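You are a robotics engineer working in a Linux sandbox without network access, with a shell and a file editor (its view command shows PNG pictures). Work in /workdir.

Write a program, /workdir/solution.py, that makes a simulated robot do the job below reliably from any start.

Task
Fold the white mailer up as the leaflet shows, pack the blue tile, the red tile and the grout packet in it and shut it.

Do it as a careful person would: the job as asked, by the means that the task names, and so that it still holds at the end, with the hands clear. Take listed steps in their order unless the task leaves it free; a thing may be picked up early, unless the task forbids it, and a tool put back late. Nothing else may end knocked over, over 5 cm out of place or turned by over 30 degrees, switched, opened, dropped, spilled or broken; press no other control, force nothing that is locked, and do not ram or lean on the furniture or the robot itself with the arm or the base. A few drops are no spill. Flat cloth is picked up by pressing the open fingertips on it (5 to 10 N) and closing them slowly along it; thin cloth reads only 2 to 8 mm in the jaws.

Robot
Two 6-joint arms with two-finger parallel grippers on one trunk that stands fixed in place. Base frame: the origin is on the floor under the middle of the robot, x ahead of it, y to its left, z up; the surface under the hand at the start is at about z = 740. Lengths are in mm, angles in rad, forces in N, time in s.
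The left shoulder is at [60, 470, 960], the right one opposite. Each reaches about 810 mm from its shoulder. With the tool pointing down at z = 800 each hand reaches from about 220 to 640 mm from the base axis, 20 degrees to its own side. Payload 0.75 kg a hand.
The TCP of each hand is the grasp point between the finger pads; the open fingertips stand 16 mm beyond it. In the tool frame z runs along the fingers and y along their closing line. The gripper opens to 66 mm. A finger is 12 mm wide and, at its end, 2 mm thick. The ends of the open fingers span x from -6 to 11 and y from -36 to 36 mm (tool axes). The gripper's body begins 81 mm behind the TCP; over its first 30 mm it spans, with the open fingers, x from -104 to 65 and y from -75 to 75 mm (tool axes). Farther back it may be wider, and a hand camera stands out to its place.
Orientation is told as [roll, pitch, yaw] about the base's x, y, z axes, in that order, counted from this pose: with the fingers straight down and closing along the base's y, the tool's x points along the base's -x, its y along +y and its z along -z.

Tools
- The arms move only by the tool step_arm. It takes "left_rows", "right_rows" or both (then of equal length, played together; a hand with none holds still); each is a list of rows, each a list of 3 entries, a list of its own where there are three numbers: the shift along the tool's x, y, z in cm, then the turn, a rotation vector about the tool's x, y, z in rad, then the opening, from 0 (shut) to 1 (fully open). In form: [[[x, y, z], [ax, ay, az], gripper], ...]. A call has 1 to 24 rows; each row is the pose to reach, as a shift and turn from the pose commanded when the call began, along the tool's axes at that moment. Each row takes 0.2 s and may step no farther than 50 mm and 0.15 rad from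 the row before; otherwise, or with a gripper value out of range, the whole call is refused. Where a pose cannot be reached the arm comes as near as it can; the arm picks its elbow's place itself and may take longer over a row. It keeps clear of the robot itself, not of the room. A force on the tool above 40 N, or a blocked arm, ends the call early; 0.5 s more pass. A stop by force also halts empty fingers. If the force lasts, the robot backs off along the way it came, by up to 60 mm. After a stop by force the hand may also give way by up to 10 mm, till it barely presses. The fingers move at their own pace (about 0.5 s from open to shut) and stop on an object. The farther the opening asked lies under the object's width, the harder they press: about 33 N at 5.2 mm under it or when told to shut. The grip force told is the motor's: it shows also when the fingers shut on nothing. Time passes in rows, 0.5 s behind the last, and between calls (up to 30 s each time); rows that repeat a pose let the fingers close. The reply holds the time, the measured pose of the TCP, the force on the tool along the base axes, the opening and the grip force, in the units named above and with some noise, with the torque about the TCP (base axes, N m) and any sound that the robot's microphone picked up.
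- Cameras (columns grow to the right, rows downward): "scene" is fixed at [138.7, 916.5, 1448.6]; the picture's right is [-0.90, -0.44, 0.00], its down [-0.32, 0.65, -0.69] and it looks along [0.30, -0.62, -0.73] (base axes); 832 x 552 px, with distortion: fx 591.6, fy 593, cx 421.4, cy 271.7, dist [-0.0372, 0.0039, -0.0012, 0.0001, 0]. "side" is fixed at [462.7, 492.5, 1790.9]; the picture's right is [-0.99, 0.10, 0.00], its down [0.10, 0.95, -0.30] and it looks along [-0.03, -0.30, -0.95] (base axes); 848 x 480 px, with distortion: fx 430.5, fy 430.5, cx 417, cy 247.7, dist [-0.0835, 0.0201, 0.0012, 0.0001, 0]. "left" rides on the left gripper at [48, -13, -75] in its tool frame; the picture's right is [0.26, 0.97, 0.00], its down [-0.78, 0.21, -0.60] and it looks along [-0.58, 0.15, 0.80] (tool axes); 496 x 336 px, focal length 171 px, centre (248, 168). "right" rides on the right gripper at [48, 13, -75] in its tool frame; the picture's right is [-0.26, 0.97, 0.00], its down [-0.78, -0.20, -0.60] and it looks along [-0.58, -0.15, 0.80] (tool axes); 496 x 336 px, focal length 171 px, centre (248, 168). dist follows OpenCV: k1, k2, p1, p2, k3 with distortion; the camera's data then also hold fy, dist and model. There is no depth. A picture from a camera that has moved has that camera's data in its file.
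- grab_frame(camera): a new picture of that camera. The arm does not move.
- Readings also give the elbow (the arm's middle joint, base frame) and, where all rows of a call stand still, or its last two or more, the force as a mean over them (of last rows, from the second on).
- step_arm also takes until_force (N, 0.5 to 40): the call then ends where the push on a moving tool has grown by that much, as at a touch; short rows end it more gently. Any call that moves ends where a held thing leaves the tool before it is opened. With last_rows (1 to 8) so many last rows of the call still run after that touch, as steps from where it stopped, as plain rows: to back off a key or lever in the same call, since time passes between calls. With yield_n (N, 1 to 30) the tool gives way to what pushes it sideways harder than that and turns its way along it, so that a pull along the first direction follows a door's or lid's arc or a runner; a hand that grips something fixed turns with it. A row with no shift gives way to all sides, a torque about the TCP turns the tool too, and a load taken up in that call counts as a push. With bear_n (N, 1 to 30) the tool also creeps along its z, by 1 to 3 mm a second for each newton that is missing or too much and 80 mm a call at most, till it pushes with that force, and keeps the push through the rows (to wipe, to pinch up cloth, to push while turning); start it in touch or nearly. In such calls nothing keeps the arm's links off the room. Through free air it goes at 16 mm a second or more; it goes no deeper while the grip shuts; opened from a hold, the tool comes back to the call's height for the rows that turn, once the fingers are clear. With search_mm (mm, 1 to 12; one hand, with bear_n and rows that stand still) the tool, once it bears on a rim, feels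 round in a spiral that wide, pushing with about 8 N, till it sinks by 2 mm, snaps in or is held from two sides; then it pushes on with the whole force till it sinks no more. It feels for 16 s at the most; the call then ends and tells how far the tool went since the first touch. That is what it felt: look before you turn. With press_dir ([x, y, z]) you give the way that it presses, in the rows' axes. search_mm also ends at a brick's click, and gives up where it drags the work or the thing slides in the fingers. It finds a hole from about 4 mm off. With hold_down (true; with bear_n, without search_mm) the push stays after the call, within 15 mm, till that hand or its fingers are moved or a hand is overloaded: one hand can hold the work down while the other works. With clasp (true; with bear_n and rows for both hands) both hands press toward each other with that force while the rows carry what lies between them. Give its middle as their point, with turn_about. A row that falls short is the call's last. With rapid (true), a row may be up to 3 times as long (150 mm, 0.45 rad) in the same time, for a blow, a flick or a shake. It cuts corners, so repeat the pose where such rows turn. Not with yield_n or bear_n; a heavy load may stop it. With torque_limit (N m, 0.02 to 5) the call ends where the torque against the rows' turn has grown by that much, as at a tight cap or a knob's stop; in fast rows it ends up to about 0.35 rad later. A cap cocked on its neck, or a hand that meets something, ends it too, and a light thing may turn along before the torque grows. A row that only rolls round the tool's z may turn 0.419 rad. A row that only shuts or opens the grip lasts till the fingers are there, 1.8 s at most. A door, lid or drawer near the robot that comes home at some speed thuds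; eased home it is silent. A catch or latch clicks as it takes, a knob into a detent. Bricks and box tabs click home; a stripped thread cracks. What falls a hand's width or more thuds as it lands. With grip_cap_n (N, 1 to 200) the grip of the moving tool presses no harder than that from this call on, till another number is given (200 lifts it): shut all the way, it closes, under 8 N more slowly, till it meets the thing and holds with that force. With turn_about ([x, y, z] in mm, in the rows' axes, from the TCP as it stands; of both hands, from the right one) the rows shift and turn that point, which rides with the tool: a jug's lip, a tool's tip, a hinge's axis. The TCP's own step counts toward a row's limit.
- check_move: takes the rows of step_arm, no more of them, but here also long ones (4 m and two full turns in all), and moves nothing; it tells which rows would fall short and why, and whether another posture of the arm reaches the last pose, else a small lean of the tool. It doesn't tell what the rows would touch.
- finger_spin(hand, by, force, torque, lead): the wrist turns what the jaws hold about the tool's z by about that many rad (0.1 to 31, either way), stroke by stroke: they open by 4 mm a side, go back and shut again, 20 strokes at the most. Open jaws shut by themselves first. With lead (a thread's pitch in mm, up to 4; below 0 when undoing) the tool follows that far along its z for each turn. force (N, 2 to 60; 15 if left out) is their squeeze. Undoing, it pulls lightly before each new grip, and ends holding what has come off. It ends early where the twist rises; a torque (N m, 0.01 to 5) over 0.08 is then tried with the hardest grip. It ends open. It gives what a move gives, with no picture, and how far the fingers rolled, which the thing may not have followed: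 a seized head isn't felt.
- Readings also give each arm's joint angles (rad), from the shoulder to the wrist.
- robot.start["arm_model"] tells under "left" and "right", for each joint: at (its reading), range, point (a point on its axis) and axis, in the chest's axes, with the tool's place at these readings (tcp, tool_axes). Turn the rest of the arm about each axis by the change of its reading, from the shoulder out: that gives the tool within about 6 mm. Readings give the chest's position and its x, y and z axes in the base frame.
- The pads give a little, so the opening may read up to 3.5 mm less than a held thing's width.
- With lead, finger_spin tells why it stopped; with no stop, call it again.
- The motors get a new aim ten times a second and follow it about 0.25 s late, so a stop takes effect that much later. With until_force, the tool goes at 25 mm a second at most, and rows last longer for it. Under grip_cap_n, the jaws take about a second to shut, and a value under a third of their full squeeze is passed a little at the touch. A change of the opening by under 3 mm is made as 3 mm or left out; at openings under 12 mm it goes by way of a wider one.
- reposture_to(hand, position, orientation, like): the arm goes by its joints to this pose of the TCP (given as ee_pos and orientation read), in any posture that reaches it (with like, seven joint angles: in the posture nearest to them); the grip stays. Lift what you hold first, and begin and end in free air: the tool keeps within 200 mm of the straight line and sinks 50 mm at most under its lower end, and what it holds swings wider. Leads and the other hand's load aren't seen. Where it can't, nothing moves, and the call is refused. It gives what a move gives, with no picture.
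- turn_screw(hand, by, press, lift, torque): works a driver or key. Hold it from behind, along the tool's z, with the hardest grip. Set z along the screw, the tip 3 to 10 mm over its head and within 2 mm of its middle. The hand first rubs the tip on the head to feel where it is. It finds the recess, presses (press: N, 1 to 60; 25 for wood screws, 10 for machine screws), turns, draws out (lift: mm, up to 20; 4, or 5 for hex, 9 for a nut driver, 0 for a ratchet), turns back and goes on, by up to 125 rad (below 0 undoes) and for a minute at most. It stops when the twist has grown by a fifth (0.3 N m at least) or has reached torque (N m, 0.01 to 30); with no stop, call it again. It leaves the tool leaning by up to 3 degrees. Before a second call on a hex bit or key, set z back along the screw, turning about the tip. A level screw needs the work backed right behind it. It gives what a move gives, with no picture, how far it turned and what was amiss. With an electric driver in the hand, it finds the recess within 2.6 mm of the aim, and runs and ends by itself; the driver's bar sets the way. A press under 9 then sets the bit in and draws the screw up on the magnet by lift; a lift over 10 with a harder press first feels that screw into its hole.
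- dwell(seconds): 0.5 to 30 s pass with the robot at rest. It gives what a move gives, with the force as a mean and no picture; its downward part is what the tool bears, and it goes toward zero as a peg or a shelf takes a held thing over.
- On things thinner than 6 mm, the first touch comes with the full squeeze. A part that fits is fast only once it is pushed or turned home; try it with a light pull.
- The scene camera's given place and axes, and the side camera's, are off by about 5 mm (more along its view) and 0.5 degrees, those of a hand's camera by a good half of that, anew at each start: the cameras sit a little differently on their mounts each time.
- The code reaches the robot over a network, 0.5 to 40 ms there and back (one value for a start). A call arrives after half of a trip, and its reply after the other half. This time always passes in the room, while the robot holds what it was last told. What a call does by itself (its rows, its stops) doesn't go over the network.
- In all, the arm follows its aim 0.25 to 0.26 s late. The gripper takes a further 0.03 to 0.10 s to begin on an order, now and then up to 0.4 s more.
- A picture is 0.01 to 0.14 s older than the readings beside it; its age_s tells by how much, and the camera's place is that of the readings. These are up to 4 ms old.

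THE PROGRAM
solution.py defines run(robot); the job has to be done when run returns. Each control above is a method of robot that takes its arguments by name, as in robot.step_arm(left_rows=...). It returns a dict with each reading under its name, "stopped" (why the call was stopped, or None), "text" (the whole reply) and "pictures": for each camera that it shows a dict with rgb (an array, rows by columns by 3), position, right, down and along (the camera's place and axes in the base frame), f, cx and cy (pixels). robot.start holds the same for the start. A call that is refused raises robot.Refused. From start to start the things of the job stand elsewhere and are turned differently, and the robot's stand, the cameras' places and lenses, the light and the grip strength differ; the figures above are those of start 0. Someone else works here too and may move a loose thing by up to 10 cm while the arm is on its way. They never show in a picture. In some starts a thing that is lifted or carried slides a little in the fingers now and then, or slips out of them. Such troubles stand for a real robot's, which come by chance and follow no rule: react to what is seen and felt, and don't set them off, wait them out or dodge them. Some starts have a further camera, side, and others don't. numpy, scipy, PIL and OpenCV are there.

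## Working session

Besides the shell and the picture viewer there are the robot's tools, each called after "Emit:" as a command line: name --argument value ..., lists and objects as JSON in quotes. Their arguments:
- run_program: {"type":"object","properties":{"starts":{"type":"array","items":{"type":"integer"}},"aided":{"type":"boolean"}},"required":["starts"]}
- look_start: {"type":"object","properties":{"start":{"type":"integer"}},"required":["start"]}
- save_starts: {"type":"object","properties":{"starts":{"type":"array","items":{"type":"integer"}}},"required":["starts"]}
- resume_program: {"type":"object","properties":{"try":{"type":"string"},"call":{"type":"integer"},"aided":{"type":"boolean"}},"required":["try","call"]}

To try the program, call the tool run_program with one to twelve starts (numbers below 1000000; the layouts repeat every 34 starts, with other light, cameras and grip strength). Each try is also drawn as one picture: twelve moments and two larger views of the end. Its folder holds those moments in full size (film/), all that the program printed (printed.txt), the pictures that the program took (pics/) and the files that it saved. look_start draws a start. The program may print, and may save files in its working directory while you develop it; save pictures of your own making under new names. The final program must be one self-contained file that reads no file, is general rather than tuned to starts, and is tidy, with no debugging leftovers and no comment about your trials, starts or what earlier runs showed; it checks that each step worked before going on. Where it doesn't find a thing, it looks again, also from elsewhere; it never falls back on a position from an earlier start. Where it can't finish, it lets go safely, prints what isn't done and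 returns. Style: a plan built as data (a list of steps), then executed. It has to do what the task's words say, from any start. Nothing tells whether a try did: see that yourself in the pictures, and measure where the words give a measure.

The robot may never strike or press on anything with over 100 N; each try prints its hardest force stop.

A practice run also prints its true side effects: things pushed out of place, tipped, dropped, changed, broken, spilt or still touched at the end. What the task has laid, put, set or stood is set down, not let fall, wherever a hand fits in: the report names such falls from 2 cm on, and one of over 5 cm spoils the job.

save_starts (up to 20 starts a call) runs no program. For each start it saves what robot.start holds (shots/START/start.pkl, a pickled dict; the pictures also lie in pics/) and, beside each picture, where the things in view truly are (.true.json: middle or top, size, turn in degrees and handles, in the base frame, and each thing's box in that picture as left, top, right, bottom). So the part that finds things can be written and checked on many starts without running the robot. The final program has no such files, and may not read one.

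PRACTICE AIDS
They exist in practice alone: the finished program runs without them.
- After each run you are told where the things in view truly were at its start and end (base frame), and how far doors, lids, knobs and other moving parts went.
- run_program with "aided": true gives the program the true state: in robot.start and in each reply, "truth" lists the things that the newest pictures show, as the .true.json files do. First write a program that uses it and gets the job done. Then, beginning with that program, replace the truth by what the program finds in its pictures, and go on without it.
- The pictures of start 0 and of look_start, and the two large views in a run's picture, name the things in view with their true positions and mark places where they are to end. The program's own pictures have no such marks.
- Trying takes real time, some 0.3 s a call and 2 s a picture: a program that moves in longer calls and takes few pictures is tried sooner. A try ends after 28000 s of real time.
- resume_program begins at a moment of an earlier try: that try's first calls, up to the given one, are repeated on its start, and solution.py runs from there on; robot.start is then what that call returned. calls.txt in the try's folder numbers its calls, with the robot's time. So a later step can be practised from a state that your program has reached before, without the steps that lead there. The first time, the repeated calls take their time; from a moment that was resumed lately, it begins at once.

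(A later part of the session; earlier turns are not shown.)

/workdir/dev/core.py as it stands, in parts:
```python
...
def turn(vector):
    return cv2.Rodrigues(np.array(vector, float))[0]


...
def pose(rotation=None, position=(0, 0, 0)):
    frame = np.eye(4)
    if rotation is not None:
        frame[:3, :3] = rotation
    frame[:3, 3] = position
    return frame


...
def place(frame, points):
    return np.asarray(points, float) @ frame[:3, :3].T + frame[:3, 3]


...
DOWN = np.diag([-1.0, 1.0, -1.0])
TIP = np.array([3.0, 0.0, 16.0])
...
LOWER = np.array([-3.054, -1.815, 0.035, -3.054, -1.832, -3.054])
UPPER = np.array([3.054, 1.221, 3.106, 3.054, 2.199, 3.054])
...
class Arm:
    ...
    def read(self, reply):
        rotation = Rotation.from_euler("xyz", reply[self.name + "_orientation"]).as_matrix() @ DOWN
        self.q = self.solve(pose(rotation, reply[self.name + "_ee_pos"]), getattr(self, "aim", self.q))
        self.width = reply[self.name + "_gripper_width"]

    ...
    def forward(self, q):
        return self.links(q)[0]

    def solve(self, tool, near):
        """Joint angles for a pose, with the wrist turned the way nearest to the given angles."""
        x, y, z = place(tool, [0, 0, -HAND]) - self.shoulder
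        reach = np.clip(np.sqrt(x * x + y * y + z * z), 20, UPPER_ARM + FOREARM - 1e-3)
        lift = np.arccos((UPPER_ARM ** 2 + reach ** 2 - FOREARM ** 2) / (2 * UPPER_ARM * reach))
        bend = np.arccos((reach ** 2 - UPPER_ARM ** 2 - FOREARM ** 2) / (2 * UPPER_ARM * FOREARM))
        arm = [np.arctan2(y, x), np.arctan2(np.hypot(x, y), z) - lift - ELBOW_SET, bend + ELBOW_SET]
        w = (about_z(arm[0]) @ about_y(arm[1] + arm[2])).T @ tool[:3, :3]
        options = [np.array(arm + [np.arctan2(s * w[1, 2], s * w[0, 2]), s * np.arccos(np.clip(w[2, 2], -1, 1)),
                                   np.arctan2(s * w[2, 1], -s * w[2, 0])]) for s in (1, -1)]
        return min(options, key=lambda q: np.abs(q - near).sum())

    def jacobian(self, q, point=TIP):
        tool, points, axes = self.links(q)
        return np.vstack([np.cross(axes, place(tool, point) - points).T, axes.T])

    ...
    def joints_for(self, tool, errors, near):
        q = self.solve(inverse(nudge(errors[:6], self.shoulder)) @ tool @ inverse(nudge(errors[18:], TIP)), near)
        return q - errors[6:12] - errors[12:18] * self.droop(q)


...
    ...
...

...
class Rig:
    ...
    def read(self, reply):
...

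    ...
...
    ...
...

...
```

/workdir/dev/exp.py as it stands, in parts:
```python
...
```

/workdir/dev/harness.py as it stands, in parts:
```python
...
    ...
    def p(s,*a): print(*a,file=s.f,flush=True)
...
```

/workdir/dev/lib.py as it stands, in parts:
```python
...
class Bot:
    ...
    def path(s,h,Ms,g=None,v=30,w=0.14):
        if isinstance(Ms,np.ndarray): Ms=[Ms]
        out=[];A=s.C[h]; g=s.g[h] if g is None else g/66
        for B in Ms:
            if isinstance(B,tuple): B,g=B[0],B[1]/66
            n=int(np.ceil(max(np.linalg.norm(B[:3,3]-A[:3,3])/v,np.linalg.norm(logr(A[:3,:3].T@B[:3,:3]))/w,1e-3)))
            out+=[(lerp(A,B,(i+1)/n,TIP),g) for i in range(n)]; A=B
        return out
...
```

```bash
        for reach in (12, 8, 6, 4, 3, 2):
            camera = nudge(twist, mount[:3, 3]) @ mount
            pixels, normals = edges(camera)
            offsets, weights = edge_candidates(grey, pixels, normals, np.full(len(points), STEP), reach)
            slope = np.stack([dot(project(picture, camera, points + 0.1 * e) - pixels, normals) * 10
                              for e in np.eye(3)], 1)
            step, _, good = robust_step(-np.c_[slope, np.cross(points - camera[:3, 3], slope)], offsets,
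                                        weights * in_frame(picture, pixels)[:, None], information,
                                        -information @ twist, reach)
            twist = twist + step
        strength = edge_strength(grey, pixels, normals, np.full(len(points), STEP), 0.5)[1].max(1)
        return (good * np.minimum(strength, 0.2)).sum(), twist

    guesses = [np.array([x, y, z, 0, 0, 0.0]) for x in (-3, 0, 3) for y in (-3, 0, 3) for z in (-3, 0, 3)]
    return nudge(max(map(refine, guesses), key=lambda fit: fit[0])[1], mount[:3, 3]) @ mount


# ------------------------------------------------------------------ mailer
# The mailer's frame: u along the floor to the right, v towards the lid, w up from the table.

CARD = 1.6
HALF_LENGTH, HALF_WIDTH, HEIGHT = 95.75, 61.0, 68.0
EAR_HINGE, WING_HINGE, LID_LENGTH = 93.4, 87.5, 119.2
SIDES = {"right": 1, "left": -1}
ENDS = {"front": -1, "back": 1}


def cut_blank():
    """Each panel's parent, a point on its crease, the crease's direction and its outline."""
    def mirrored(outline, u, v=1):
        return [(u * a, v * b) for a, b in outline]

    def whole(half):
        return half + mirrored(half, -1)[::-1]

    panels = {
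        "floor": (None, None, None, whole([(95.75, -61), (95.75, 61)])),
        "front": ("floor", (0, -61), (-1, 0), whole([(93.4, -61), (93.4, -129), (10.5, -129), (8.5, -122.8),
                                                     (3.5, -119)])),
        "back": ("floor", (0, 61), (1, 0), whole([(93.4, 61), (93.4, 129)])),
        "lid": ("back", (0, 129), (1, 0), whole([(87.5, 129), (87.5, 248.2)])),
        "tuck": ("lid", (0, 248.2), (1, 0), whole([(83.7, 248.2), (83.7, 289), (80.8, 300), (72.5, 308.8),
                                                   (61, 312)]))}
    outer = [(95.75, -61.7), (163.8, -61.7), (163.8, 61.7), (95.75, 61.7)]
    rim = [(163.8, -59.3), (168.7, -59.2), (168.7, 59.2), (163.8, 59.3)]
    inner = [(168.7, -59.2), (235, -55.8), (235, -44.5), (236.6, -43), (236.6, -22), (235, -20.5)]
    inner += mirrored(inner, 1, -1)[::-1]
    wing = [(87.5, 131.5), (96, 131.8), (107, 135.5), (116, 141.5), (126, 150.5), (138, 166.5), (147.6, 182),
            (147.6, 223), (87.5, 244.3)]
    ear = [(93.4, 63), (147, 63.3), (150.6, 68), (150.6, 111.7), (125, 125.3), (93.4, 127.5)]
    for side, s in SIDES.items():
        for name, parent, outline in (("outer", "floor", outer), ("rim", side + " outer", rim),
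                                      ("inner", side + " rim", inner), ("wing", "lid", wing),
                                      ("front ear", "front", mirrored(ear, 1, -1)), ("back ear", "back", ear)):
            panels[f"{side} {name}"] = (parent, (s * outline[0][0], 0), (0, -s), mirrored(outline, s))
    return panels


PANELS = cut_blank()
NAMES = list(PANELS)
CREASES = NAMES[1:]


def lineage(name):
    return [] if name == "floor" else [name] + lineage(PANELS[name][0])


CARRIED_BY = np.array([[crease in lineage(name) for crease in CREASES] for name in NAMES])


def draw_blank():
    chart = np.zeros((1000, 1000), np.uint8)
    for index, name in enumerate(NAMES):
        cv2.fillPoly(chart, [np.round(np.add(PANELS[name][3], [250, 150]) * 32).astype(np.int32)], index + 1, shift=4)
    return chart.astype(np.int8) - 1


CHART = draw_blank()


def panel_at(points):
    """Which panel lies at these points of the flat blank (-1 for none)."""
    cells = np.clip(np.round((points + [250, 150]) * 2), 0, 999).astype(int)
    return CHART[cells[..., 1], cells[..., 0]]


CUT, FOLD, SLOT, SLOT_END = range(4)


def mark_blank():
    """Points along the blank's edges: their panel, place, tangent, outward direction and sort."""
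    marks = []
    for index, name in enumerate(NAMES):
        outline = np.array(PANELS[name][3], float)
        sense = np.sign(cv2.contourArea(outline.astype(np.float32), True))
        for a, b in zip(outline, np.roll(outline, -1, 0)):
            count = int(np.linalg.norm(b - a) / 4.95)
            tangent = unit(b - a)
            outward = sense * tangent[::-1] * [1, -1]
            for k in range(count):
                point = a + (k + 0.5) / count * (b - a)
                beyond = panel_at(point + 2.2 * outward)
                neighbour = NAMES[beyond] if beyond >= 0 else ""
                if not neighbour or PANELS[neighbour][0] != name:
                    marks.append((index, *point, 0, *tangent, 0, *outward, 0,
                                  FOLD if neighbour == PANELS[name][0] else CUT))
    for u in (-91.2, 91.2):
        for s in (-1, 1):
            marks += [(0, u, s * v, 0, 0, 1, 0, 1, 0, 0, SLOT) for v in (23, 28, 33, 38, 42)]
            marks += [(0, u, s * v, 0, 1, 0, 0, 0, s * k, 0, SLOT_END) for v, k in ((19.7, 1), (45, -1))]
    marks = np.array(marks)
    return marks[:, 0].astype(int), marks[:, 1:4], marks[:, 4:7], marks[:, 7:10], marks[:, 10].astype(int)


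MARK_PANEL, MARK_POINT, MARK_TANGENT, MARK_OUTWARD, MARK_SORT = mark_blank()


def unfold(base, angles):
    """Each panel's frame (which carries the flat blank's coordinates) for crease angles in degrees."""
    frames = {"floor": base @ pose(None, [0, 0, CARD / 2])}
    for name in CREASES:
        parent, pivot, axis, _ = PANELS[name]
        angle = angles.get(name, 0) * DEG
        frames[name] = frames[parent] @ nudge([0, 0, 0, axis[0] * angle, axis[1] * angle, 0], [*pivot, 0])
    return frames


def cast(frames, eye, targets):
    """Where the rays from the eye meet each panel, as a share of the way to their targets."""
    origin = np.einsum("pji,pj->pi", frames[:, :3, :3], eye - frames[:, :3, 3])[:, None]
    rays = (targets - eye) @ frames[:, :3, :3]
    share = -origin[..., 2] / np.where(np.abs(rays[..., 2]) < 1e-9, 1e-9, rays[..., 2])
    hit = panel_at(origin[..., :2] + share[..., None] * rays[..., :2]) == np.arange(len(frames))[:, None]
    return np.where(hit & (share > 0), share, np.inf)


def visible_marks(view, camera, panels):
    """The marks that a view shows: index, place, pixel, normal in the picture, kind of edge and weight."""
    picture, eye = view.picture, camera[:3, 3]
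    frames = np.array([panels[name] for name in NAMES])
    axes = frames[MARK_PANEL, :3, :3]
    points, tangents, outward = (np.einsum("nij,nj->ni", axes, v) for v in (MARK_POINT, MARK_TANGENT, MARK_OUTWARD))
    points = points + frames[MARK_PANEL, :3, 3]
    distance = np.linalg.norm(points - eye, axis=1)
    rays = (points - eye) / distance[:, None]
    points -= CARD / 2 * axes[:, :, 2] * np.sign(dot(axes[:, :, 2], rays))[:, None]
    aside = np.cross(tangents, rays)
    pixels = project(picture, camera, points)
    index = np.nonzero((rays @ camera[:3, 2] > 0.35) & in_frame(picture, pixels) & (dot(aside, aside) > 0.06))[0]
    index = index[~view.hidden[pixels[index, 1].round().astype(int), pixels[index, 0].round().astype(int)]]
    points, pixels, distance, sort = points[index], pixels[index], distance[index], MARK_SORT[index]
    aside = unit(aside[index]) * np.where(dot(aside, outward)[index] < 0, -1, 1)[:, None]
    keep = np.ones(len(index), bool)
    for k in (-1, 0, 1):
        shares = cast(frames, eye, points + k * aside * np.maximum(2.5 * distance / picture["f"], 2.5)[:, None])
        shares[MARK_PANEL[index], np.arange(len(index))] = np.inf
        behind = (shares.min(0) - 1) * distance
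        keep &= behind > (-9 if k else -2.5)
    backdrop = np.abs(dot(frames[shares.argmin(0), :3, 2], axes[index, :, 2]))
    flatness = np.array([0] + [panels[name][:3, 2] @ panels[PANELS[name][0]][:3, 2] for name in CREASES])
    on_card = (sort == CUT) & np.isfinite(behind)
    keep &= ~(on_card & (behind < 12) & (backdrop > 0.9)) & ~((sort == FOLD) & (flatness[MARK_PANEL[index]] > 0.85))
    kinds = np.where(sort == SLOT, GROOVE, np.where(on_card | (sort == FOLD), STEP, FALLING))
    along = project(picture, camera, points + tangents[index]) - pixels
    normals = unit(along)[:, ::-1] * [1, -1]
    normals *= np.sign(dot(project(picture, camera, points + aside) - pixels, normals))[:, None]
    weights = np.minimum(1.25 * np.linalg.norm(along, axis=1), 1)
    return tuple(a[keep] for a in (index, points, pixels, normals, kinds, weights))


class View:
    """A picture, with the joint angles of the arm that took it and what the robot hides in it."""

    def __init__(self, name, picture, q, hidden):
        self.name, self.picture, self.q, self.hidden = name, picture, q, hidden
        self.grey = cv2.GaussianBlur(picture["rgb"][:, :, 1:].mean(2).astype(np.float32), (0, 0), 0.6)


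class Belief:
    """A Gaussian estimate of the mailer's place and creases, and of the arms' and cameras' errors."""

    PARTS = {"left": slice(22, 46), "right": slice(46, 70), "scene": slice(70, 76), "side": slice(76, 82)}

    def __init__(self, arms):
        self.arms = arms
        self.mean = np.zeros(82)
        self.mean[2] = TABLE
        fixed_camera = np.r_[[6] * 3, [0.6 * DEG] * 3]
        self.cov = np.diag(np.r_[[0.02] * 3, [1e-4] * 19, ARM_SPREAD, ARM_SPREAD, fixed_camera, fixed_camera] ** 2)
        self.seen = self.matched = np.zeros(len(NAMES))

    def base(self, mean=None):
        x = self.mean if mean is None else mean
        return pose(turn([x[3], x[4], 0]) @ about_z(x[5]), x[:3])

    def angles(self, mean=None):
        return dict(zip(CREASES, (self.mean if mean is None else mean)[6:22] / DEG))

    def panels(self, mean=None):
        return unfold(self.base(mean), self.angles(mean))

    def errors(self, hand):
        return self.mean[self.PARTS[hand]]

    def reset(self, index, value, spread):
        if value is not None:
            self.mean[index] = value
        self.cov[index, :] = self.cov[:, index] = 0
        self.cov[index, index] = spread ** 2

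    def expect(self, crease, angle=None, spread=5.0):
        self.reset(6 + CREASES.index(crease), None if angle is None else angle * DEG, spread * DEG)

    def spread(self, crease):
        return np.sqrt(np.diag(self.cov)[6 + CREASES.index(crease)]) / DEG

    def shake(self, shift, degrees):
        """Allows for the mailer having slid over the table."""
        self.cov[[0, 1, 5], [0, 1, 5]] += np.array([shift, shift, degrees * DEG]) ** 2

    def camera(self, view, mean=None, wobble=np.zeros(6)):
        """A view's true camera pose, and the point that its errors turn about."""
        errors = (self.mean if mean is None else mean)[self.PARTS[view.name]]
        if view.q is None:
            centre = view.picture["position"]
            return nudge(errors + wobble, centre) @ camera_pose(view.picture), centre
        arm = self.arms[view.name]
        tool = arm.true_pose(view.q, errors)
        return nudge(wobble, place(tool, TIP)) @ tool @ arm.mount, place(tool, TIP)

    def fit(self, views, reaches=(10, 7, 5, 3.5, 2.5, 2.5), learn=False, guess=None, wobble=1.0):
        """Updates the estimate from the mailer's edges in some views; with learn, the errors too."""
        free = np.r_[np.arange(82 if learn else 22), 82 + np.arange(6 * len(views))]
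        prior = np.r_[self.mean, np.zeros(6 * len(views))]
        cov = np.diag(np.r_[np.zeros(82), np.tile([0.4] * 3 + [0.15 * DEG] * 3, len(views)) * wobble] ** 2)
        cov[:82, :82] = self.cov
        information = np.linalg.inv(cov[np.ix_(free, free)])
        x = prior.copy()
        if guess is not None:
            x[:len(guess)] = guess
        for reach in reaches:
            panels = self.panels(x)
            pivots = np.array([place(panels[name], [*PANELS[name][1], 0]) for name in CREASES])
            axes = np.array([panels[name][:3, :2] @ PANELS[name][2] for name in CREASES])
            found = []
            for k, view in enumerate(views):
                own = slice(82 + 6 * k, 88 + 6 * k)
                camera, centre = self.camera(view, x, x[own])
                index, points, pixels, normals, kinds, density = visible_marks(view, camera, panels)
                if not len(index):
                    continue
                offsets, weights = edge_candidates(view.grey, pixels, normals, kinds, reach)
                slope = np.stack([dot(project(view.picture, camera, points + 0.1 * e) - pixels, normals) * 10
                                  for e in np.eye(3)], 1)
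                jacobian = np.zeros((len(index), len(x)))
                jacobian[:, :6] = np.c_[slope, np.cross(points - x[:3], slope)]
                jacobian[:, 6:22] = (np.cross(points, slope) @ axes.T - slope @ np.cross(axes, pivots).T) \
                    * CARRIED_BY[MARK_PANEL[index]]
                jacobian[:, own] = -np.c_[slope, np.cross(points - centre, slope)]
                jacobian[:, self.PARTS[view.name]] = jacobian[:, own] @ (
                    np.eye(6) if view.q is None else self.arms[view.name].error_jacobian(view.q))
                found.append((jacobian[:, free], offsets, weights * density[:, None], MARK_PANEL[index]))
            if not found:
                self.seen = self.matched = np.zeros(len(NAMES))
                return 0.0
            jacobian, offsets, weights, owners = map(np.concatenate, zip(*found))
            step, normal, good = robust_step(jacobian, offsets, weights, information,
                                             information @ (prior - x)[free], reach)
            x[free] += step
        count = 82 if learn else 22
        self.mean, self.wobble = x[:82], x[82:].reshape(-1, 6)
        self.cov[:count, :] = self.cov[:, :count] = 0
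        self.cov[:count, :count] = np.linalg.inv(normal)[:count, :count]
        self.seen = np.bincount(owners, minlength=len(NAMES))
        self.matched = np.bincount(owners[good], minlength=len(NAMES))
        return good.mean()


# ------------------------------------------------------------------- robot


class Failure(Exception):
    """A step could not be done."""


class Rig:
    """The robot, moved by where its fingertips truly are."""

    def __init__(self, robot):
        self.robot = robot
        self.arms = {name: Arm(name, robot.start) for name in ("left", "right")}
        self.fixed = [name for name in ("scene", "side") if name in robot.start["pictures"]]
        self.belief = Belief(self.arms)

    def read(self, reply):
        for arm in self.arms.values():
            arm.read(reply)

    def tool(self, hand):
        return self.arms[hand].true_pose(self.arms[hand].q, self.belief.errors(hand))

    def aimed(self, hand):
        return self.arms[hand].true_pose(self.arms[hand].aim, self.belief.errors(hand))

    def anchor(self, hand, lift=10):
        """Commands an absolute pose, so that the commanded pose is known exactly."""
        arm = self.arms[hand]
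        arm.command = pose(None, [0, 0, lift]) @ arm.forward(arm.q)
        arm.aim = arm.solve(arm.command, arm.q)
        self.read(self.robot.reposture_to(
            hand=hand, position=arm.command[:3, 3].tolist(),
            orientation=Rotation.from_matrix(arm.command[:3, :3] @ DOWN).as_euler("xyz").tolist()))

    def solids(self, hand):
        """Convex solids that hold the hand and its arm."""
        arm, tool = self.arms[hand], self.tool(hand)
        parts = []
        for side in (1, -1):
            cuts = finger_cuts(arm.width, side)
            parts += [place(tool, np.r_[a, b]) for a, b in zip(cuts, cuts[1:])]
        cube = np.array([(x, y, z) for x in (-1, 1) for y in (-1, 1) for z in (-1, 1)])
        body = [place(tool, cube * half + centre) for centre, half in (
            ((-8, 0, -96), (32, 80, 17)), ((-8, 0, -160), (36, 42, 55)), ((-75, 0, -115), (40, 26, 30)),
            ((42, 0, -84), (26, 28, 16)))]
        joints = arm.links(arm.q)[1]
        return parts, body + [np.r_[cube * 38 + a, cube * 38 + b] for a, b in zip(joints[1:3], joints[2:4])]

    def view(self, name):
        picture = self.robot.grab_frame(camera=name)["pictures"][name]
        view = View(name, picture, self.arms[name].q.copy() if name in self.arms else None, None)
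        solids = []
        for hand in self.arms:
            fingers, body = self.solids(hand)
            solids += fingers if hand == name else fingers + body
        view.hidden = hull_mask(picture, self.belief.camera(view)[0], solids, 5)
        return view

    def line(self, hand, targets, speed=30.0, point=TIP):
        """Rows of joint angles and opening that lead straight through (pose, opening) targets."""
        arm, errors = self.arms[hand], self.belief.errors(hand)
        rows, start, q, opening = [], self.aimed(hand), arm.aim, arm.opening
        for target, wanted in targets:
            opening = opening if wanted is None else wanted
            count = max(np.linalg.norm(place(target, point) - place(start, point)) / speed,
                        np.linalg.norm(turn_of(start[:3, :3].T @ target[:3, :3])) / min(0.13, speed / 60), 0.5)
            for share in np.linspace(0, 1, int(np.ceil(count)) + 1)[1:]:
                q = arm.joints_for(blend(start, target, share, point), errors, q)
                rows.append((q, opening))
            start = target
        return rows

    def play(self, plans, push=None, **options):
        """Runs rows of joint angles, commanding past them by what the joints will fall short."""
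        length = max(map(len, plans.values()))
        commands = {hand: [] for hand in plans}
        last = {hand: self.arms[hand].solve(self.arms[hand].command, self.arms[hand].aim) for hand in plans}
        for k in range(length):
            goals, pieces = {}, 1
            for hand, rows in plans.items():
                arm = self.arms[hand]
                q, arm.opening = rows[min(k, len(rows) - 1)]
                if (q < LOWER).any() or (q > UPPER).any():
                    raise Failure(f"the {hand} arm cannot reach that far")
                arm.heading = np.clip(arm.heading + (q - arm.aim) / 0.001, -1, 1)
                arm.trim *= np.exp(-np.abs(q - arm.aim) / 0.1)
                arm.aim = q
                goals[hand] = q + arm.shortfall(q, arm.heading) + arm.trim
                if push and hand in push:
                    goals[hand] = goals[hand] + 1e-3 * np.asarray(push[hand]) @ arm.jacobian(q)[:3] / STIFFNESS
                step = inverse(arm.forward(last[hand])) @ arm.forward(goals[hand])
                pieces = max(pieces, np.linalg.norm(step[:3, 3]) / 45, np.linalg.norm(turn_of(step[:3, :3])) / 0.14,
                             np.abs(goals[hand] - last[hand]).max() / 0.2)
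            for hand, goal in goals.items():
                arm = self.arms[hand]
                commands[hand] += [(arm.forward(q), arm.opening)
                                   for q in np.linspace(last[hand], goal, int(np.ceil(pieces)) + 1)[1:]]
            last = goals
        for first in range(0, len(next(iter(commands.values()))), 24):
            rows = {}
            for hand in plans:
                arm, chunk = self.arms[hand], commands[hand][first:first + 24]
                steps = [(inverse(arm.command) @ command, opening) for command, opening in chunk]
                rows[hand + "_rows"] = [[(step[:3, 3] / 10).tolist(), turn_of(step[:3, :3]).tolist(),
                                         float(np.clip(opening / OPEN, 0, 1))] for step, opening in steps]
                arm.command = chunk[-1][0]
            reply = self.robot.step_arm(**rows, **options)
            self.read(reply)
            if reply["stopped"]:
                for hand in plans:
                    arm = self.arms[hand]
                    arm.aim, arm.command = arm.q.copy(), arm.forward(arm.q)
                raise Failure("a move was stopped: " + reply["stopped"])

    def move(self, hand, targets, opening=None, speed=30.0, point=TIP, rest=0, push=None, **options):
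        if isinstance(targets, np.ndarray):
            targets = [targets]
        rows = self.line(hand, [t if isinstance(t, tuple) else (t, opening) for t in targets], speed, point)
        self.play({hand: rows + rows[-1:] * rest}, None if push is None else {hand: push}, **options)

    def grip(self, hand, opening, **options):
        self.play({hand: [(self.arms[hand].aim, opening)]}, **options)

    def miss(self, hand, point=TIP):
        return place(self.aimed(hand), point) - place(self.tool(hand), point)

    def settle(self, hand, tolerance=0.8, tries=3):
        """Trims the command, in free air, until the fingertips are where they were aimed."""
        arm = self.arms[hand]
        for _ in range(tries):
            if np.linalg.norm(self.miss(hand)) < tolerance:
                return
            error = arm.aim - arm.q
            arm.heading = np.where(np.abs(error) > 0.0015, np.sign(error), arm.heading)
            arm.trim += 0.8 * error
            self.grip(hand, arm.opening)


def hand_pose(base, position, pointing, closing, point=TIP):
    """The tool's pose from where a point of it lies, where it points and its y axis, all in a frame."""
    z = unit(pointing)
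    y = unit(closing - z * np.dot(closing, z))
    rotation = np.c_[np.cross(y, z), y, z]
    return base @ pose(rotation, position - rotation @ point)
E
cat > harness.py <<'E'
import pickle,glob,copy,traceback,time
from core import *
import core
np.set_printoptions(precision=1,suppress=True,linewidth=200)
LONG={'front wall':'front','back wall':'back','lid':'lid','tuck flap':'tuck'}
for s in SIDES: LONG.update({f'{s} outer wall':f'{s} outer',f'{s} wall top':f'{s} rim',f'{s} inner wall':f'{s} inner',f'{s} lid wing':f'{s} wing',f'{s} front ear':f'{s} front ear',f'{s} back ear':f'{s} back ear'})
def short(n): return ''.join(w[0] for w in n.split()) if ' ' in n else n[:1].upper()
def fmt(a,lo=.5): return ' '.join(f'{short(k)}={a[k]:.0f}' for k in CREASES if k in a and abs(a[k])>lo)
class Proxy:
    """counts calls and remembers the truth of practice runs"""
    def __init__(s,robot):
        s.rb=robot; s.start=robot.start; s.Refused=robot.Refused; s.n=0; s.th={}; s.f=open('log.txt','w'); s.log=[]; s.marks={}; s.r=robot.start; s.note(s.r); s.t0=time.time()
    def note(s,r): s.fresh={t['name']:t for t in r.get('truth',[])}; s.th.update(s.fresh)
    def p(s,*a): print(*a,file=s.f,flush=True)
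    def __getattr__(s,name):
        if name.startswith('_'): raise AttributeError(name)
        def call(**k):
            r=getattr(s.rb,name)(**k); s.n+=1; s.note(r)
            if name!='grab_frame' and 'left_ee_pos' in r: s.r=r
            for l in r['text'].split('\n'):
                if not l.startswith(('left_','right_','chest','time_s','taken','left joints','right joints','stops so')): s.p('  >',s.n,l)
            return r
        return call
    def angles(s,fresh=True): return {LONG[n[13:]]:t['now'] for n,t in (s.fresh if fresh else s.th).items() if n[13:] in LONG}
H=None
def say(*a): H.p(H.n,*a)
def truth():
    m=H.th.get('white mailer')
    return '' if m is None else '| T %d %d %d %d t%d '%(*m['centre'],m['yaw'],m['tilt'])+fmt(H.angles())
def st(rig,tag='',hand='left',point=TIP):
    B=rig.belief.base()
    say(tag,'at',place(inverse(B),place(rig.tool(hand),point)),'miss',rig.miss(hand,point)@B[:3,:3],'g',rig.arms[hand].width,truth())
def est(rig,tag=''):
    b=rig.belief; say(tag,'E %.0f %.0f %.1f'%(*b.mean[:2],b.mean[5]/DEG),fmt(b.angles()),'(%d/%d)'%(b.matched.sum(),b.seen.sum()),truth())
def keep(rig,v,tag=''):
    H.log.append(dict(n=H.n,tag=tag,cam=v.name,pic=v.picture,q=v.q,hidden=np.packbits(v.hidden),C=rig.belief.camera(v)[0],mean=rig.belief.mean.copy(),th=dict(H.th),fresh=list(H.fresh),tools={h:(rig.tool(h),rig.arms[h].width) for h in rig.arms})); return v
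def snap(rig,cam,tag=''): return keep(rig,rig.view(cam),tag)
def mark(rig,name):
    r=rig.robot; rig.robot=None; H.marks[name]=(H.n,H.r['time_s'],pickle.dumps(rig),dict(H.th)); rig.robot=r; say('MARK',name,'t=%.0f real %.0f'%(H.r['time_s'],time.time()-H.t0))
def resumed(robot):
    """the saved state that belongs to the moment this run resumes from"""
    if robot.start['time_s']<.5: return None,None
    best=None
    for f in sorted(glob.glob('/workdir/runs/*/marks.pkl')):
        for name,(n,t,blob,th) in pickle.load(open(f,'rb')).items():
            if abs(t-robot.start['time_s'])<3:
                try: rig=pickle.loads(blob)
                except Exception: continue
                d=sum(np.linalg.norm(a.forward(a.q)[:3,3]-robot.start[h+'_ee_pos']) for h,a in rig.arms.items())+abs(t-robot.start['time_s'])*3
                if best is None or d<=best[0]: best=(d,name,n,rig,th,f)
    d,name,H.n,rig,th,f=best; H.th={**th,**H.th}; rig.robot=H; say('resumed',f[14:-10],name,round(d,1)); rig.read(robot.start); return rig,name
def session(robot,main):
    global H
    H=Proxy(robot)
    try: main(H,*resumed(robot))
    except Exception: H.p(traceback.format_exc()[-900:])
    finally:
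        pickle.dump(H.log,open('log.pkl','wb')); pickle.dump(H.marks,open('marks.pkl','wb'))
def overlay(e,mean=None,sc=1.,C=None):
    p=e['pic']; im=cv2.resize(p['rgb'][:,:,::-1],None,fx=sc,fy=sc,interpolation=cv2.INTER_CUBIC); b=Belief(None)
    i,X,px,n,kind,w=visible_marks(viewof(e),e['C'] if C is None else C,b.panels(e['mean'] if mean is None else mean))
    for q,k in zip(px,kind): cv2.circle(im,tuple(int(a) for a in ((q+.5)*sc-.5)*16),16,[(0,0,255),(0,200,0),(0,255,255)][k],-1,cv2.LINE_AA,4)
    return im
def viewof(e):
    s=e['pic']['rgb'].shape[:2]; return View(e['cam'],e['pic'],e['q'],np.unpackbits(e['hidden'])[:s[0]*s[1]].reshape(s)>0)
def tile(ims,cols,name='a'):
    ims=ims+[ims[0]*0]*(-len(ims)%cols); cv2.imwrite(f'/workdir/view/{name}.png',np.vstack([np.hstack(ims[i:i+cols]) for i in range(0,len(ims),cols)]))
def load(run,what='log'): return pickle.load(open(glob.glob(f'/workdir/runs/{run:03d}_*')[0]+f'/{what}.pkl','rb'))
E
cat > exp.py <<'E'
from harness import *
import harness
def run(robot): session(robot,main)
def lean(tilt,az): return np.array([np.sin(tilt*DEG)*np.cos(az*DEG),np.sin(tilt*DEG)*np.sin(az*DEG),-np.cos(tilt*DEG)])
def tool_at(p,tilt,az,spin):
    R=turn(np.array([np.sin(az*DEG),-np.cos(az*DEG),0])*tilt*DEG)@about_z(spin*DEG)@DOWN; return pose(R,p-R@TIP)
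def calibrate(H):
    rig=Rig(H); b=rig.belief
    for h in rig.arms: rig.anchor(h)
    m=H.th['white mailer']; b.reset(0,m['centre'][0],.5); b.reset(1,m['centre'][1],.5); b.reset(5,m['yaw']*DEG,.3*DEG); B=b.base()
    for hand,other,park,spots in (('left','right',[300,-250,1000],[((0,0,150),0,0,0),((0,120,90),20,180,80),((80,0,70),35,-90,-60),((-120,30,60),35,90,60),((0,-20,60),35,180,-130),((-150,0,50),45,-90,-90),((0,60,60),10,0,20)]),
                           ('right','left',[350,620,1000],[((200,0,150),30,60,60),((170,0,80),45,70,120),((170,0,80),45,40,0),((200,0,50),40,90,70)])):
        rig.move(other,pose(DOWN,park),speed=40); views=[]
        for p,t,a,s in spots:
            rig.move(hand,tool_at(place(B,p),t,a,s),speed=40,rest=2); views.append(rig.view(hand))
        arm=rig.arms[hand]; m0=arm.mount; arm.mount=seat_camera(m0,[v.picture for v in views],arm.width); say('mount',arm.mount[:3,3]-m0[:3,3],turn_of(arm.mount[:3,:3]@m0[:3,:3].T)/DEG)
        say([round(b.fit([v],(24,16,12,8,6,4,3,2.5),True),2) for v in views],b.errors(hand)[:3],b.errors(hand)[3:12]/DEG)
    rig.move('right',pose(DOWN,[300,-250,1000]),speed=40)
    say([round(b.fit([rig.view(c)],(16,12,8,6,4,3,2.5),True),2) for c in rig.fixed]); rig.move('left',pose(DOWN,[380,420,900]),speed=40); est(rig); mark(rig,'cal')
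    return rig
def main(H,rig,at):
    if rig is None: rig=calibrate(H)
    b=rig.belief
    LF=np.array([3,35.3,16.])
    for tilt,w in [(30,-1),(45,-1),(58,-1),(58,-3)]:
        B=b.base(); P=lambda u,w: hand_pose(B,[u,0,w],lean(tilt,0),[-1,0,0],LF)
        rig.move('left',P(-245,30),66); b.shake(10,3); b.fit([rig.view('left')],(16,12,8,6,4,3,2.5)); B=b.base()
        rig.move('left',P(-243,6),speed=6); st(rig,'hover',point=LF); rig.settle('left'); st(rig,'hover',point=LF)
        rig.move('left',P(-240,w),speed=3); st(rig,'down',point=LF)
        rig.move('left',P(-215,w),speed=3); snap(rig,'left',tilt); st(rig,tilt,point=LF)
        rig.move('left',P(-205,15),speed=3); snap(rig,'left'); st(rig,'up',point=LF)
        rig.move('left',[P(-235,15),P(-235,30)]); m=H.th['white mailer']; b.mean[:2]=m['centre'][:2]; b.mean[5]=m['yaw']*DEG
E
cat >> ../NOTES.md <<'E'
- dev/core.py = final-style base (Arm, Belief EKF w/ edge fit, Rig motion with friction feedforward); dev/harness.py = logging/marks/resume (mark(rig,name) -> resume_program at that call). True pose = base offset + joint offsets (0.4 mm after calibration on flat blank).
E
```

```text
(no output)
```

Emit:
run_program --starts '[1]' --aided true

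```text
start 1: the program ran to its end; ended at 23 s after 13 calls; force stops 0; side effects: none; picture: runs/007_start1/film.png
truly, at the start (base frame, mm): white mailer middle [390.0, 321.0, 741.0], turned -90.0 degrees; blue tile middle [459.0, 5.0, 757.0], turned -127.0 degrees; white mailer inside top [394.0, 321.0, 742.0], turned -90.0 degrees; red tile middle [525.0, -48.0, 757.0], turned -127.0 degrees; grout packet middle [591.0, -101.0, 758.0], turned -132.0 degrees; white mailer front wall middle [296.0, 321.0, 741.0], turned to 0.0 degrees (shut 90.0, open 0.0); white mailer right outer wall middle [390.0, 191.0, 741.0], turned to 0.0 degrees (shut 90.0, open 0.0); white mailer back wall middle [486.0, 320.0, 741.0], turned to -0.0 degrees (shut 90.0, open 0.0); white mailer right front ear middle [296.0, 201.0, 741.0], turned to -0.0 degrees (shut 90.0, open 0.0); white mailer right back ear middle [483.0, 200.0, 741.0], turned to 0.0 degrees (shut 90.0, open 0.0); white mailer right wall top middle [390.0, 155.0, 741.0], turned to 0.0 degrees (shut 90.0, open 0.0); white mailer left outer wall middle [391.0, 451.0, 741.0], turned to -0.0 degrees (shut 90.0, open 0.0); white mailer right inner wall middle [389.0, 119.0, 741.0], turned to 0.0 degrees (shut 90.0, open 0.0); white mailer left front ear middle [298.0, 442.0, 741.0], turned to -0.0 degrees (shut 90.0, open 0.0); white mailer left back ear middle [485.0, 441.0, 741.0], turned to 0.0 degrees (shut 90.0, open 0.0); white mailer lid middle [579.0, 320.0, 741.0], turned to 0.0 degrees (shut 90.0, open 0.0)
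truly, at the end (base frame, mm): white mailer middle [390.0, 321.0, 741.0], turned -90.0 degrees; blue tile middle [459.0, 5.0, 757.0], turned -127.0 degrees; white mailer inside top [394.0, 321.0, 742.0], turned -90.0 degrees; red tile middle [525.0, -48.0, 757.0], turned -127.0 degrees; grout packet middle [591.0, -101.0, 758.0], turned -132.0 degrees; white mailer left outer wall middle [391.0, 451.0, 741.0], turned to -0.0 degrees (shut 90.0, open 0.0); white mailer left wall top middle [391.0, 487.0, 741.0], turned to 0.0 degrees (shut 90.0, open 0.0); white mailer left back ear middle [485.0, 441.0, 741.0], turned to 0.0 degrees (shut 90.0, open 0.0); white mailer left inner wall middle [391.0, 523.0, 741.0], turned to 0.0 degrees (shut 90.0, open 0.0); white mailer left front ear middle [298.0, 442.0, 741.0], turned to -0.0 degrees (shut 90.0, open 0.0); white mailer back wall middle [486.0, 320.0, 741.0], turned to -0.0 degrees (shut 90.0, open 0.0); white mailer front wall middle [296.0, 321.0, 741.0], turned to 0.0 degrees (shut 90.0, open 0.0); white mailer left lid wing middle [581.0, 433.0, 741.0], turned to 0.0 degrees (shut 90.0, open 0.0); white mailer lid middle [579.0, 320.0, 741.0], turned to 0.0 degrees (shut 90.0, open 0.0); white mailer right back ear middle [483.0, 200.0, 741.0], turned to 0.0 degrees (shut 90.0, open 0.0); white mailer right outer wall middle [390.0, 191.0, 741.0], turned to 0.0 degrees (shut 90.0, open 0.0)
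truly, parts that move: white mailer front wall turns from 90 (shut) to 0 (open) degrees: 0 at the start, 0 to 0 on the way, 0 at the end; white mailer right outer wall turns from 90 (shut) to 0 (open) degrees: 0 at the start, 0 to 0 on the way, 0 at the end; white mailer back wall turns from 90 (shut) to 0 (open) degrees: -0 at the start, -0 to -0 on the way, -0 at the end; white mailer right front ear turns from 90 (shut) to 0 (open) degrees: -0 at the start, -0 to -0 on the way, -0 at the end; white mailer right back ear turns from 90 (shut) to 0 (open) degrees: 0 at the start, 0 to 0 on the way, 0 at the end; white mailer right wall top turns from 90 (shut) to 0 (open) degrees: 0 at the start, 0 to 0 on the way, 0 at the end; white mailer left outer wall turns from 90 (shut) to 0 (open) degrees: -0 at the start, -0 to -0 on the way, -0 at the end; white mailer right inner wall turns from 90 (shut) to 0 (open) degrees: 0 at the start, 0 to 0 on the way, 0 at the end
```

```bash
cd /workdir; ./last 4 .8
```

```text
08:40
Traceback (most recent call last):
  File "/workdir/dev/harness.py", line 55, in session
    try: main(H,*resumed(robot))
         ~~~~^^^^^^^^^^^^^^^^^^^
  File "/workdir/dev/exp.py", line 22, in main
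    if rig is None: rig=calibrate(H)
                        ~~~~~~~~~^^^
  File "/workdir/dev/exp.py", line 15, in calibrate
    rig.move(hand,tool_at(place(B,p),t,a,s),speed=40,rest=2); views.append(rig.view(hand))
    ~~~~~~~~^^^^^^^^^^^^^^^^^^^^^^^^^^^^^^^^^^^^^^^^^^^^^^^^
  File "/workdir/dev/core.py", line 666, in move
    self.play({hand: rows + rows[-1:] * rest}, None if push is None else {hand: push}, **options)
    ~~~~~~~~~^^^^^^^^^^^^^^^^^^^^^^^^^^^^^^^^^^^^^^^^^^^^^^^^^^^^^^^^^^^^^^^^^^^^^^^^^^^^^^^^^^^^
  File "/workdir/dev/core.py", line 631, in play
    raise Failure(f"the {hand} arm cannot reach that far")
core.Failure: the left arm cannot reach that far
Traceback (most recent call last):
  File "/workdir/dev/sheet.py", line 12, in <module>
    ims+=[ims[0]*0]*(-len(ims)%cols)
          ~~~^^^
IndexError: list index out of range
```

```bash
cd /workdir/dev; python3 - <<'E'
s=open('core.py').read()
s=s.replace("return min(options, key=lambda q: np.abs(q - near).sum())","return min(options, key=lambda q: np.abs(q - near).sum() + 9 * ((q < LOWER) | (q > UPPER))[3:].any())")
s=s.replace("    def grip(self, hand,","""    def travel(self, hand, target, opening=None, rest=0, near=None):
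        arm = self.arms[hand]
        goal = arm.joints_for(target, self.belief.errors(hand), np.array([0, 0, 1.5, 0, 1.5, 0]) if near is None else near)
        count = int(np.abs(goal - arm.aim).max() / 0.1) + 1
        rows = []
        ends = [place(arm.forward(q), TIP) for q in (arm.aim, goal)]
        for q, tip in zip(np.linspace(arm.aim, goal, count + 1)[1:], np.linspace(*ends, count + 1)[1:]):
            for _ in range(3):
                sunk = max(tip[2] - place(arm.forward(q), TIP)[2], 0)
                q[1] += sunk / arm.jacobian(q)[2, 1]
            rows.append((q, arm.opening if opening is None else opening))
        self.play({hand: rows + rows[-1:] * rest})

    def grip(self, hand,""")
open('core.py','w').write(s)
s=open('exp.py').read()
s=s.replace("rig.move(hand,tool_at(place(B,p),t,a,s),speed=40,rest=2)","rig.travel(hand,tool_at(place(B,p),t,a,s),rest=2)").replace("rig.move(other,pose(DOWN,park),speed=40)","rig.travel(other,pose(DOWN,park))").replace("rig.move('right',pose(DOWN,[300,-250,1000]),speed=40)","rig.travel('right',pose(DOWN,[300,-250,1000]))")
open('exp.py','w').write(s)
E
cat > dry.py <<'E'
"""kinematic stand-in for the robot: catches reach and code errors"""
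import sys,os,json; sys.path.insert(0,'/workdir/dev')
from harness import *
class Mock:
    class Refused(Exception): pass
    def __init__(s,n):
        s.start=pickle.load(open(f'/workdir/shots/{n}/start.pkl','rb')); th={}
        for f in glob.glob(f'/workdir/shots/{n}/pics/*.true.json'):
            for t in json.load(open(f))['things']: th[t['name']]=t
        s.start['truth']=list(th.values()); s.r=dict(s.start,text=''); s.C={}
    def put(s,h,M): s.C[h]=M; s.r[h+'_ee_pos']=list(M[:3,3]); s.r[h+'_orientation']=list(Rotation.from_matrix(M[:3,:3]@DOWN).as_euler('xyz'))
    def reposture_to(s,hand,position,orientation,**k): s.put(hand,pose(Rotation.from_euler('xyz',orientation).as_matrix()@DOWN,position)); return dict(s.r)
    def step_arm(s,**k):
        for h in ('left','right'):
            if h+'_rows' in k:
                a=k[h+'_rows'][-1]; s.put(h,s.C[h]@pose(turn(a[1]),np.array(a[0])*10)); s.r[h+'_gripper_width']=a[2]*66; n=len(k[h+'_rows'])
        s.r['time_s']+=.5+.2*n; return dict(s.r)
    def dwell(s,seconds): return dict(s.r)
    def grab_frame(s,camera): p=s.start['pictures'][camera]; return dict(s.r,pictures={camera:dict(p,rgb=p['rgb']*0)})
if __name__=='__main__':
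    os.makedirs('/tmp/dry',exist_ok=True); os.chdir('/tmp/dry'); import exp
    m=Mock(int(sys.argv[1]))
    if len(sys.argv)>2:
        n,t,blob,th=load(int(sys.argv[2]),'marks')[sys.argv[3]]; rig=pickle.loads(blob); print('call',n)
        for h,a in rig.arms.items(): m.put(h,a.forward(a.q)); m.C[h]=a.command
        m.r['time_s']=t; m.r['truth']=list(th.values()); m.start=dict(m.r)
    exp.run(m); L=open('log.txt').read(); print(L[L.find('File "')-2:] if 'File "' in L else 'dry ok t=%.0f'%m.r['time_s'])
E
python3 dry.py 1
```

```text
dry ok t=117
```

Emit:
run_program --starts '[1]' --aided true

```text
start 1: the program ran to its end; ended at 123 s after 84 calls; force stops 0; side effects: none; picture: runs/008_start1/film.png
truly, at the start (base frame, mm): white mailer middle [390.0, 321.0, 741.0], turned -90.0 degrees; blue tile middle [459.0, 5.0, 757.0], turned -127.0 degrees; white mailer inside top [394.0, 321.0, 742.0], turned -90.0 degrees; red tile middle [525.0, -48.0, 757.0], turned -127.0 degrees; grout packet middle [591.0, -101.0, 758.0], turned -132.0 degrees; white mailer front wall middle [296.0, 321.0, 741.0], turned to 0.0 degrees (shut 90.0, open 0.0); white mailer right outer wall middle [390.0, 191.0, 741.0], turned to 0.0 degrees (shut 90.0, open 0.0); white mailer back wall middle [486.0, 320.0, 741.0], turned to -0.0 degrees (shut 90.0, open 0.0); white mailer right front ear middle [296.0, 201.0, 741.0], turned to -0.0 degrees (shut 90.0, open 0.0); white mailer right back ear middle [483.0, 200.0, 741.0], turned to 0.0 degrees (shut 90.0, open 0.0); white mailer right wall top middle [390.0, 155.0, 741.0], turned to 0.0 degrees (shut 90.0, open 0.0); white mailer left outer wall middle [391.0, 451.0, 741.0], turned to -0.0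 degrees (shut 90.0, open 0.0); white mailer right inner wall middle [389.0, 119.0, 741.0], turned to 0.0 degrees (shut 90.0, open 0.0); white mailer left front ear middle [298.0, 442.0, 741.0], turned to -0.0 degrees (shut 90.0, open 0.0); white mailer left back ear middle [485.0, 441.0, 741.0], turned to 0.0 degrees (shut 90.0, open 0.0); white mailer lid middle [579.0, 320.0, 741.0], turned to 0.0 degrees (shut 90.0, open 0.0)
truly, at the end (base frame, mm): white mailer middle [352.0, 237.0, 741.0], turned -93.0 degrees; blue tile middle [459.0, 5.0, 757.0], turned -127.0 degrees; white mailer inside top [356.0, 237.0, 742.0], turned -93.0 degrees; red tile middle [525.0, -48.0, 757.0], turned -127.0 degrees; grout packet middle [591.0, -101.0, 758.0], turned -132.0 degrees; white mailer left inner wall middle [362.0, 439.0, 741.0], turned to -0.0 degrees (shut 90.0, open 0.0); white mailer left wall top middle [360.0, 403.0, 741.0], turned to 0.0 degrees (shut 90.0, open 0.0); white mailer left outer wall middle [359.0, 367.0, 741.0], turned to 0.0 degrees (shut 90.0, open 0.0); white mailer left back ear middle [452.0, 353.0, 741.0], turned to 0.0 degrees (shut 90.0, open 0.0); white mailer left front ear middle [265.0, 362.0, 741.0], turned to 0.0 degrees (shut 90.0, open 0.0); white mailer left lid wing middle [548.0, 341.0, 741.0], turned to 0.0 degrees (shut 90.0, open 0.0); white mailer back wall middle [447.0, 233.0, 741.0], turned to -0.0 degrees (shut 90.0, open 0.0); white mailer front wall middle [258.0, 242.0, 741.0], turned to 0.0 degrees (shut 90.0, open 0.0); white mailer lid middle [541.0, 228.0, 741.0], turned to 0.0 degrees (shut 90.0, open 0.0); white mailer tuck flap middle [632.0, 224.0, 741.0], turned to -0.0 degrees (shut 90.0, open 0.0);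 white mailer right outer wall middle [346.0, 107.0, 741.0], turned to -0.0 degrees (shut 90.0, open 0.0)
truly, parts that move: white mailer front wall turns from 90 (shut) to 0 (open) degrees: 0 at the start, 0 to 0 on the way, 0 at the end; white mailer right outer wall turns from 90 (shut) to 0 (open) degrees: 0 at the start, 0 to 0 on the way, -0 at the end; white mailer back wall turns from 90 (shut) to 0 (open) degrees: -0 at the start, -0 to -0 on the way, -0 at the end; white mailer right front ear turns from 90 (shut) to 0 (open) degrees: -0 at the start, -0 to -0 on the way, -0 at the end; white mailer right back ear turns from 90 (shut) to 0 (open) degrees: 0 at the start, 0 to 0 on the way, 0 at the end; white mailer right wall top turns from 90 (shut) to 0 (open) degrees: 0 at the start, 0 to 0 on the way, 0 at the end; white mailer left outer wall turns from 90 (shut) to 0 (open) degrees: -0 at the start, -0 to -0 on the way, 0 at the end; white mailer right inner wall turns from 90 (shut) to 0 (open) degrees: 0 at the start, 0 to 0 on the way, 0 at the end
```

```bash
cd /workdir; ./last 4 .8
```

```text
08:44
21 mount [-2.2  0.   0.7] [-0.2  0.1  0. ]
21 [np.float64(1.0), np.float64(1.0), np.float64(1.0), np.float64(1.0), np.float64(1.0), np.float64(0.99), np.float64(1.0)] [-7.7 -0.1 -0.5] [-0.2  0.3  0.2  0.5 -0.2 -0.  -1.7 -2.  -1. ]
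32 mount [-0.5  0.7  3.8] [0.  0.1 0.2]
32 [np.float64(1.0), np.float64(0.99), np.float64(0.98), np.float64(0.98)] [-1.5  4.5 -1.1] [-0.3 -0.2  0.4  0.8  0.3 -0.2 -4.2 -0.3  2. ]
35 [np.float64(1.0), np.float64(1.0)]
36  E 390 321 -90.1  (355/355) | T 390 321 741 -90 t0 
36 MARK cal t=76 real 43
39 hover at [-244.    -0.5    6.5] miss [ 1.   0.5 -0.5] g 66.0 | T 390 321 741 -90 t0 
42 hover at [-243.2    0.8    6.8] miss [ 0.2 -0.8 -0.8] g 66.0 | T 390 321 741 -90 t0 
43 down at [-239.3    0.2   -0.3] miss [-0.7 -0.2 -0.7] g 66.0 | T 390 321 741 -90 t0 
45 30 at [-216.    -0.1   -0.7] miss [ 1.   0.1 -0.3] g 66.0 | T 387 300 741 -88 t0 
47 up at [-205.7   -0.3   15.1] miss [ 0.7  0.3 -0.1] g 66.0 | T 386 299 741 -88 t0 
51 hover at [-243.3   -0.6    7.3] miss [ 0.3  0.6 -1.3] g 66.0 | T 386 299 741 -88 t0 
54 hover at [-243.3   -0.7    5.1] miss [0.3 0.7 0.9] g 66.0 | T 386 299 741 -88 t0 
55 down at [-240.    -1.8   -0.8] miss [ 0.   1.8 -0.2] g 66.0 | T 386 299 741 -88 t0 
57 45 at [-215.9   -0.8   -0.9] miss [ 0.9  0.8 -0.1] g 66.0 | T 371 278 741 -89 t0 
59 up at [-205.5   -0.8   15.1] miss [ 0.5  0.8 -0.1] g 66.0 | T 370 277 741 -89 t0 
63 hover at [-241.7   -0.8    6.2] miss [-1.3  0.8 -0.2] g 66.0 | T 370 277 741 -89 t0 
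66 hover at [-241.9   -1.8    6.3] miss [-1.1  1.8 -0.3] g 66.0 | T 370 277 741 -89 t0 
67 down at [-238.7   -2.9   -0. ] miss [-1.3  2.9 -1. ] g 66.0 | T 370 277 741 -89 t0 
69 58 at [-216.3   -0.6    0.9] miss [ 1.3  0.6 -1.9] g 66.0 | T 362 258 741 -91 t0 
71 up at [-204.9   -0.4   15.6] miss [-0.1  0.4 -0.6] g 66.0 | T 362 258 741 -91 t0 
75 hover at [-242.    -0.2    6.6] miss [-1.   0.2 -0.6] g 66.0 | T 362 258 741 -91 t0 
78 hover at [-243.2   -1.9    6.1] miss [ 0.2  1.9 -0.1] g 66.0 | T 362 258 741 -91 t0 
79 down at [-241.    -2.6   -0.8] miss [ 1.   2.6 -2.2] g 65.3 | T 362 258 741 -91 t0 
81 58 at [-218.    -0.3   -0.8] miss [ 3.   0.3 -2.2] g 66.0 | T 354 240 741 -93 t0 
83 up at [-206.1   -1.    15.1] miss [ 1.1  1.  -0.1] g 66.0 | T 352 237 741 -93 t0 
```

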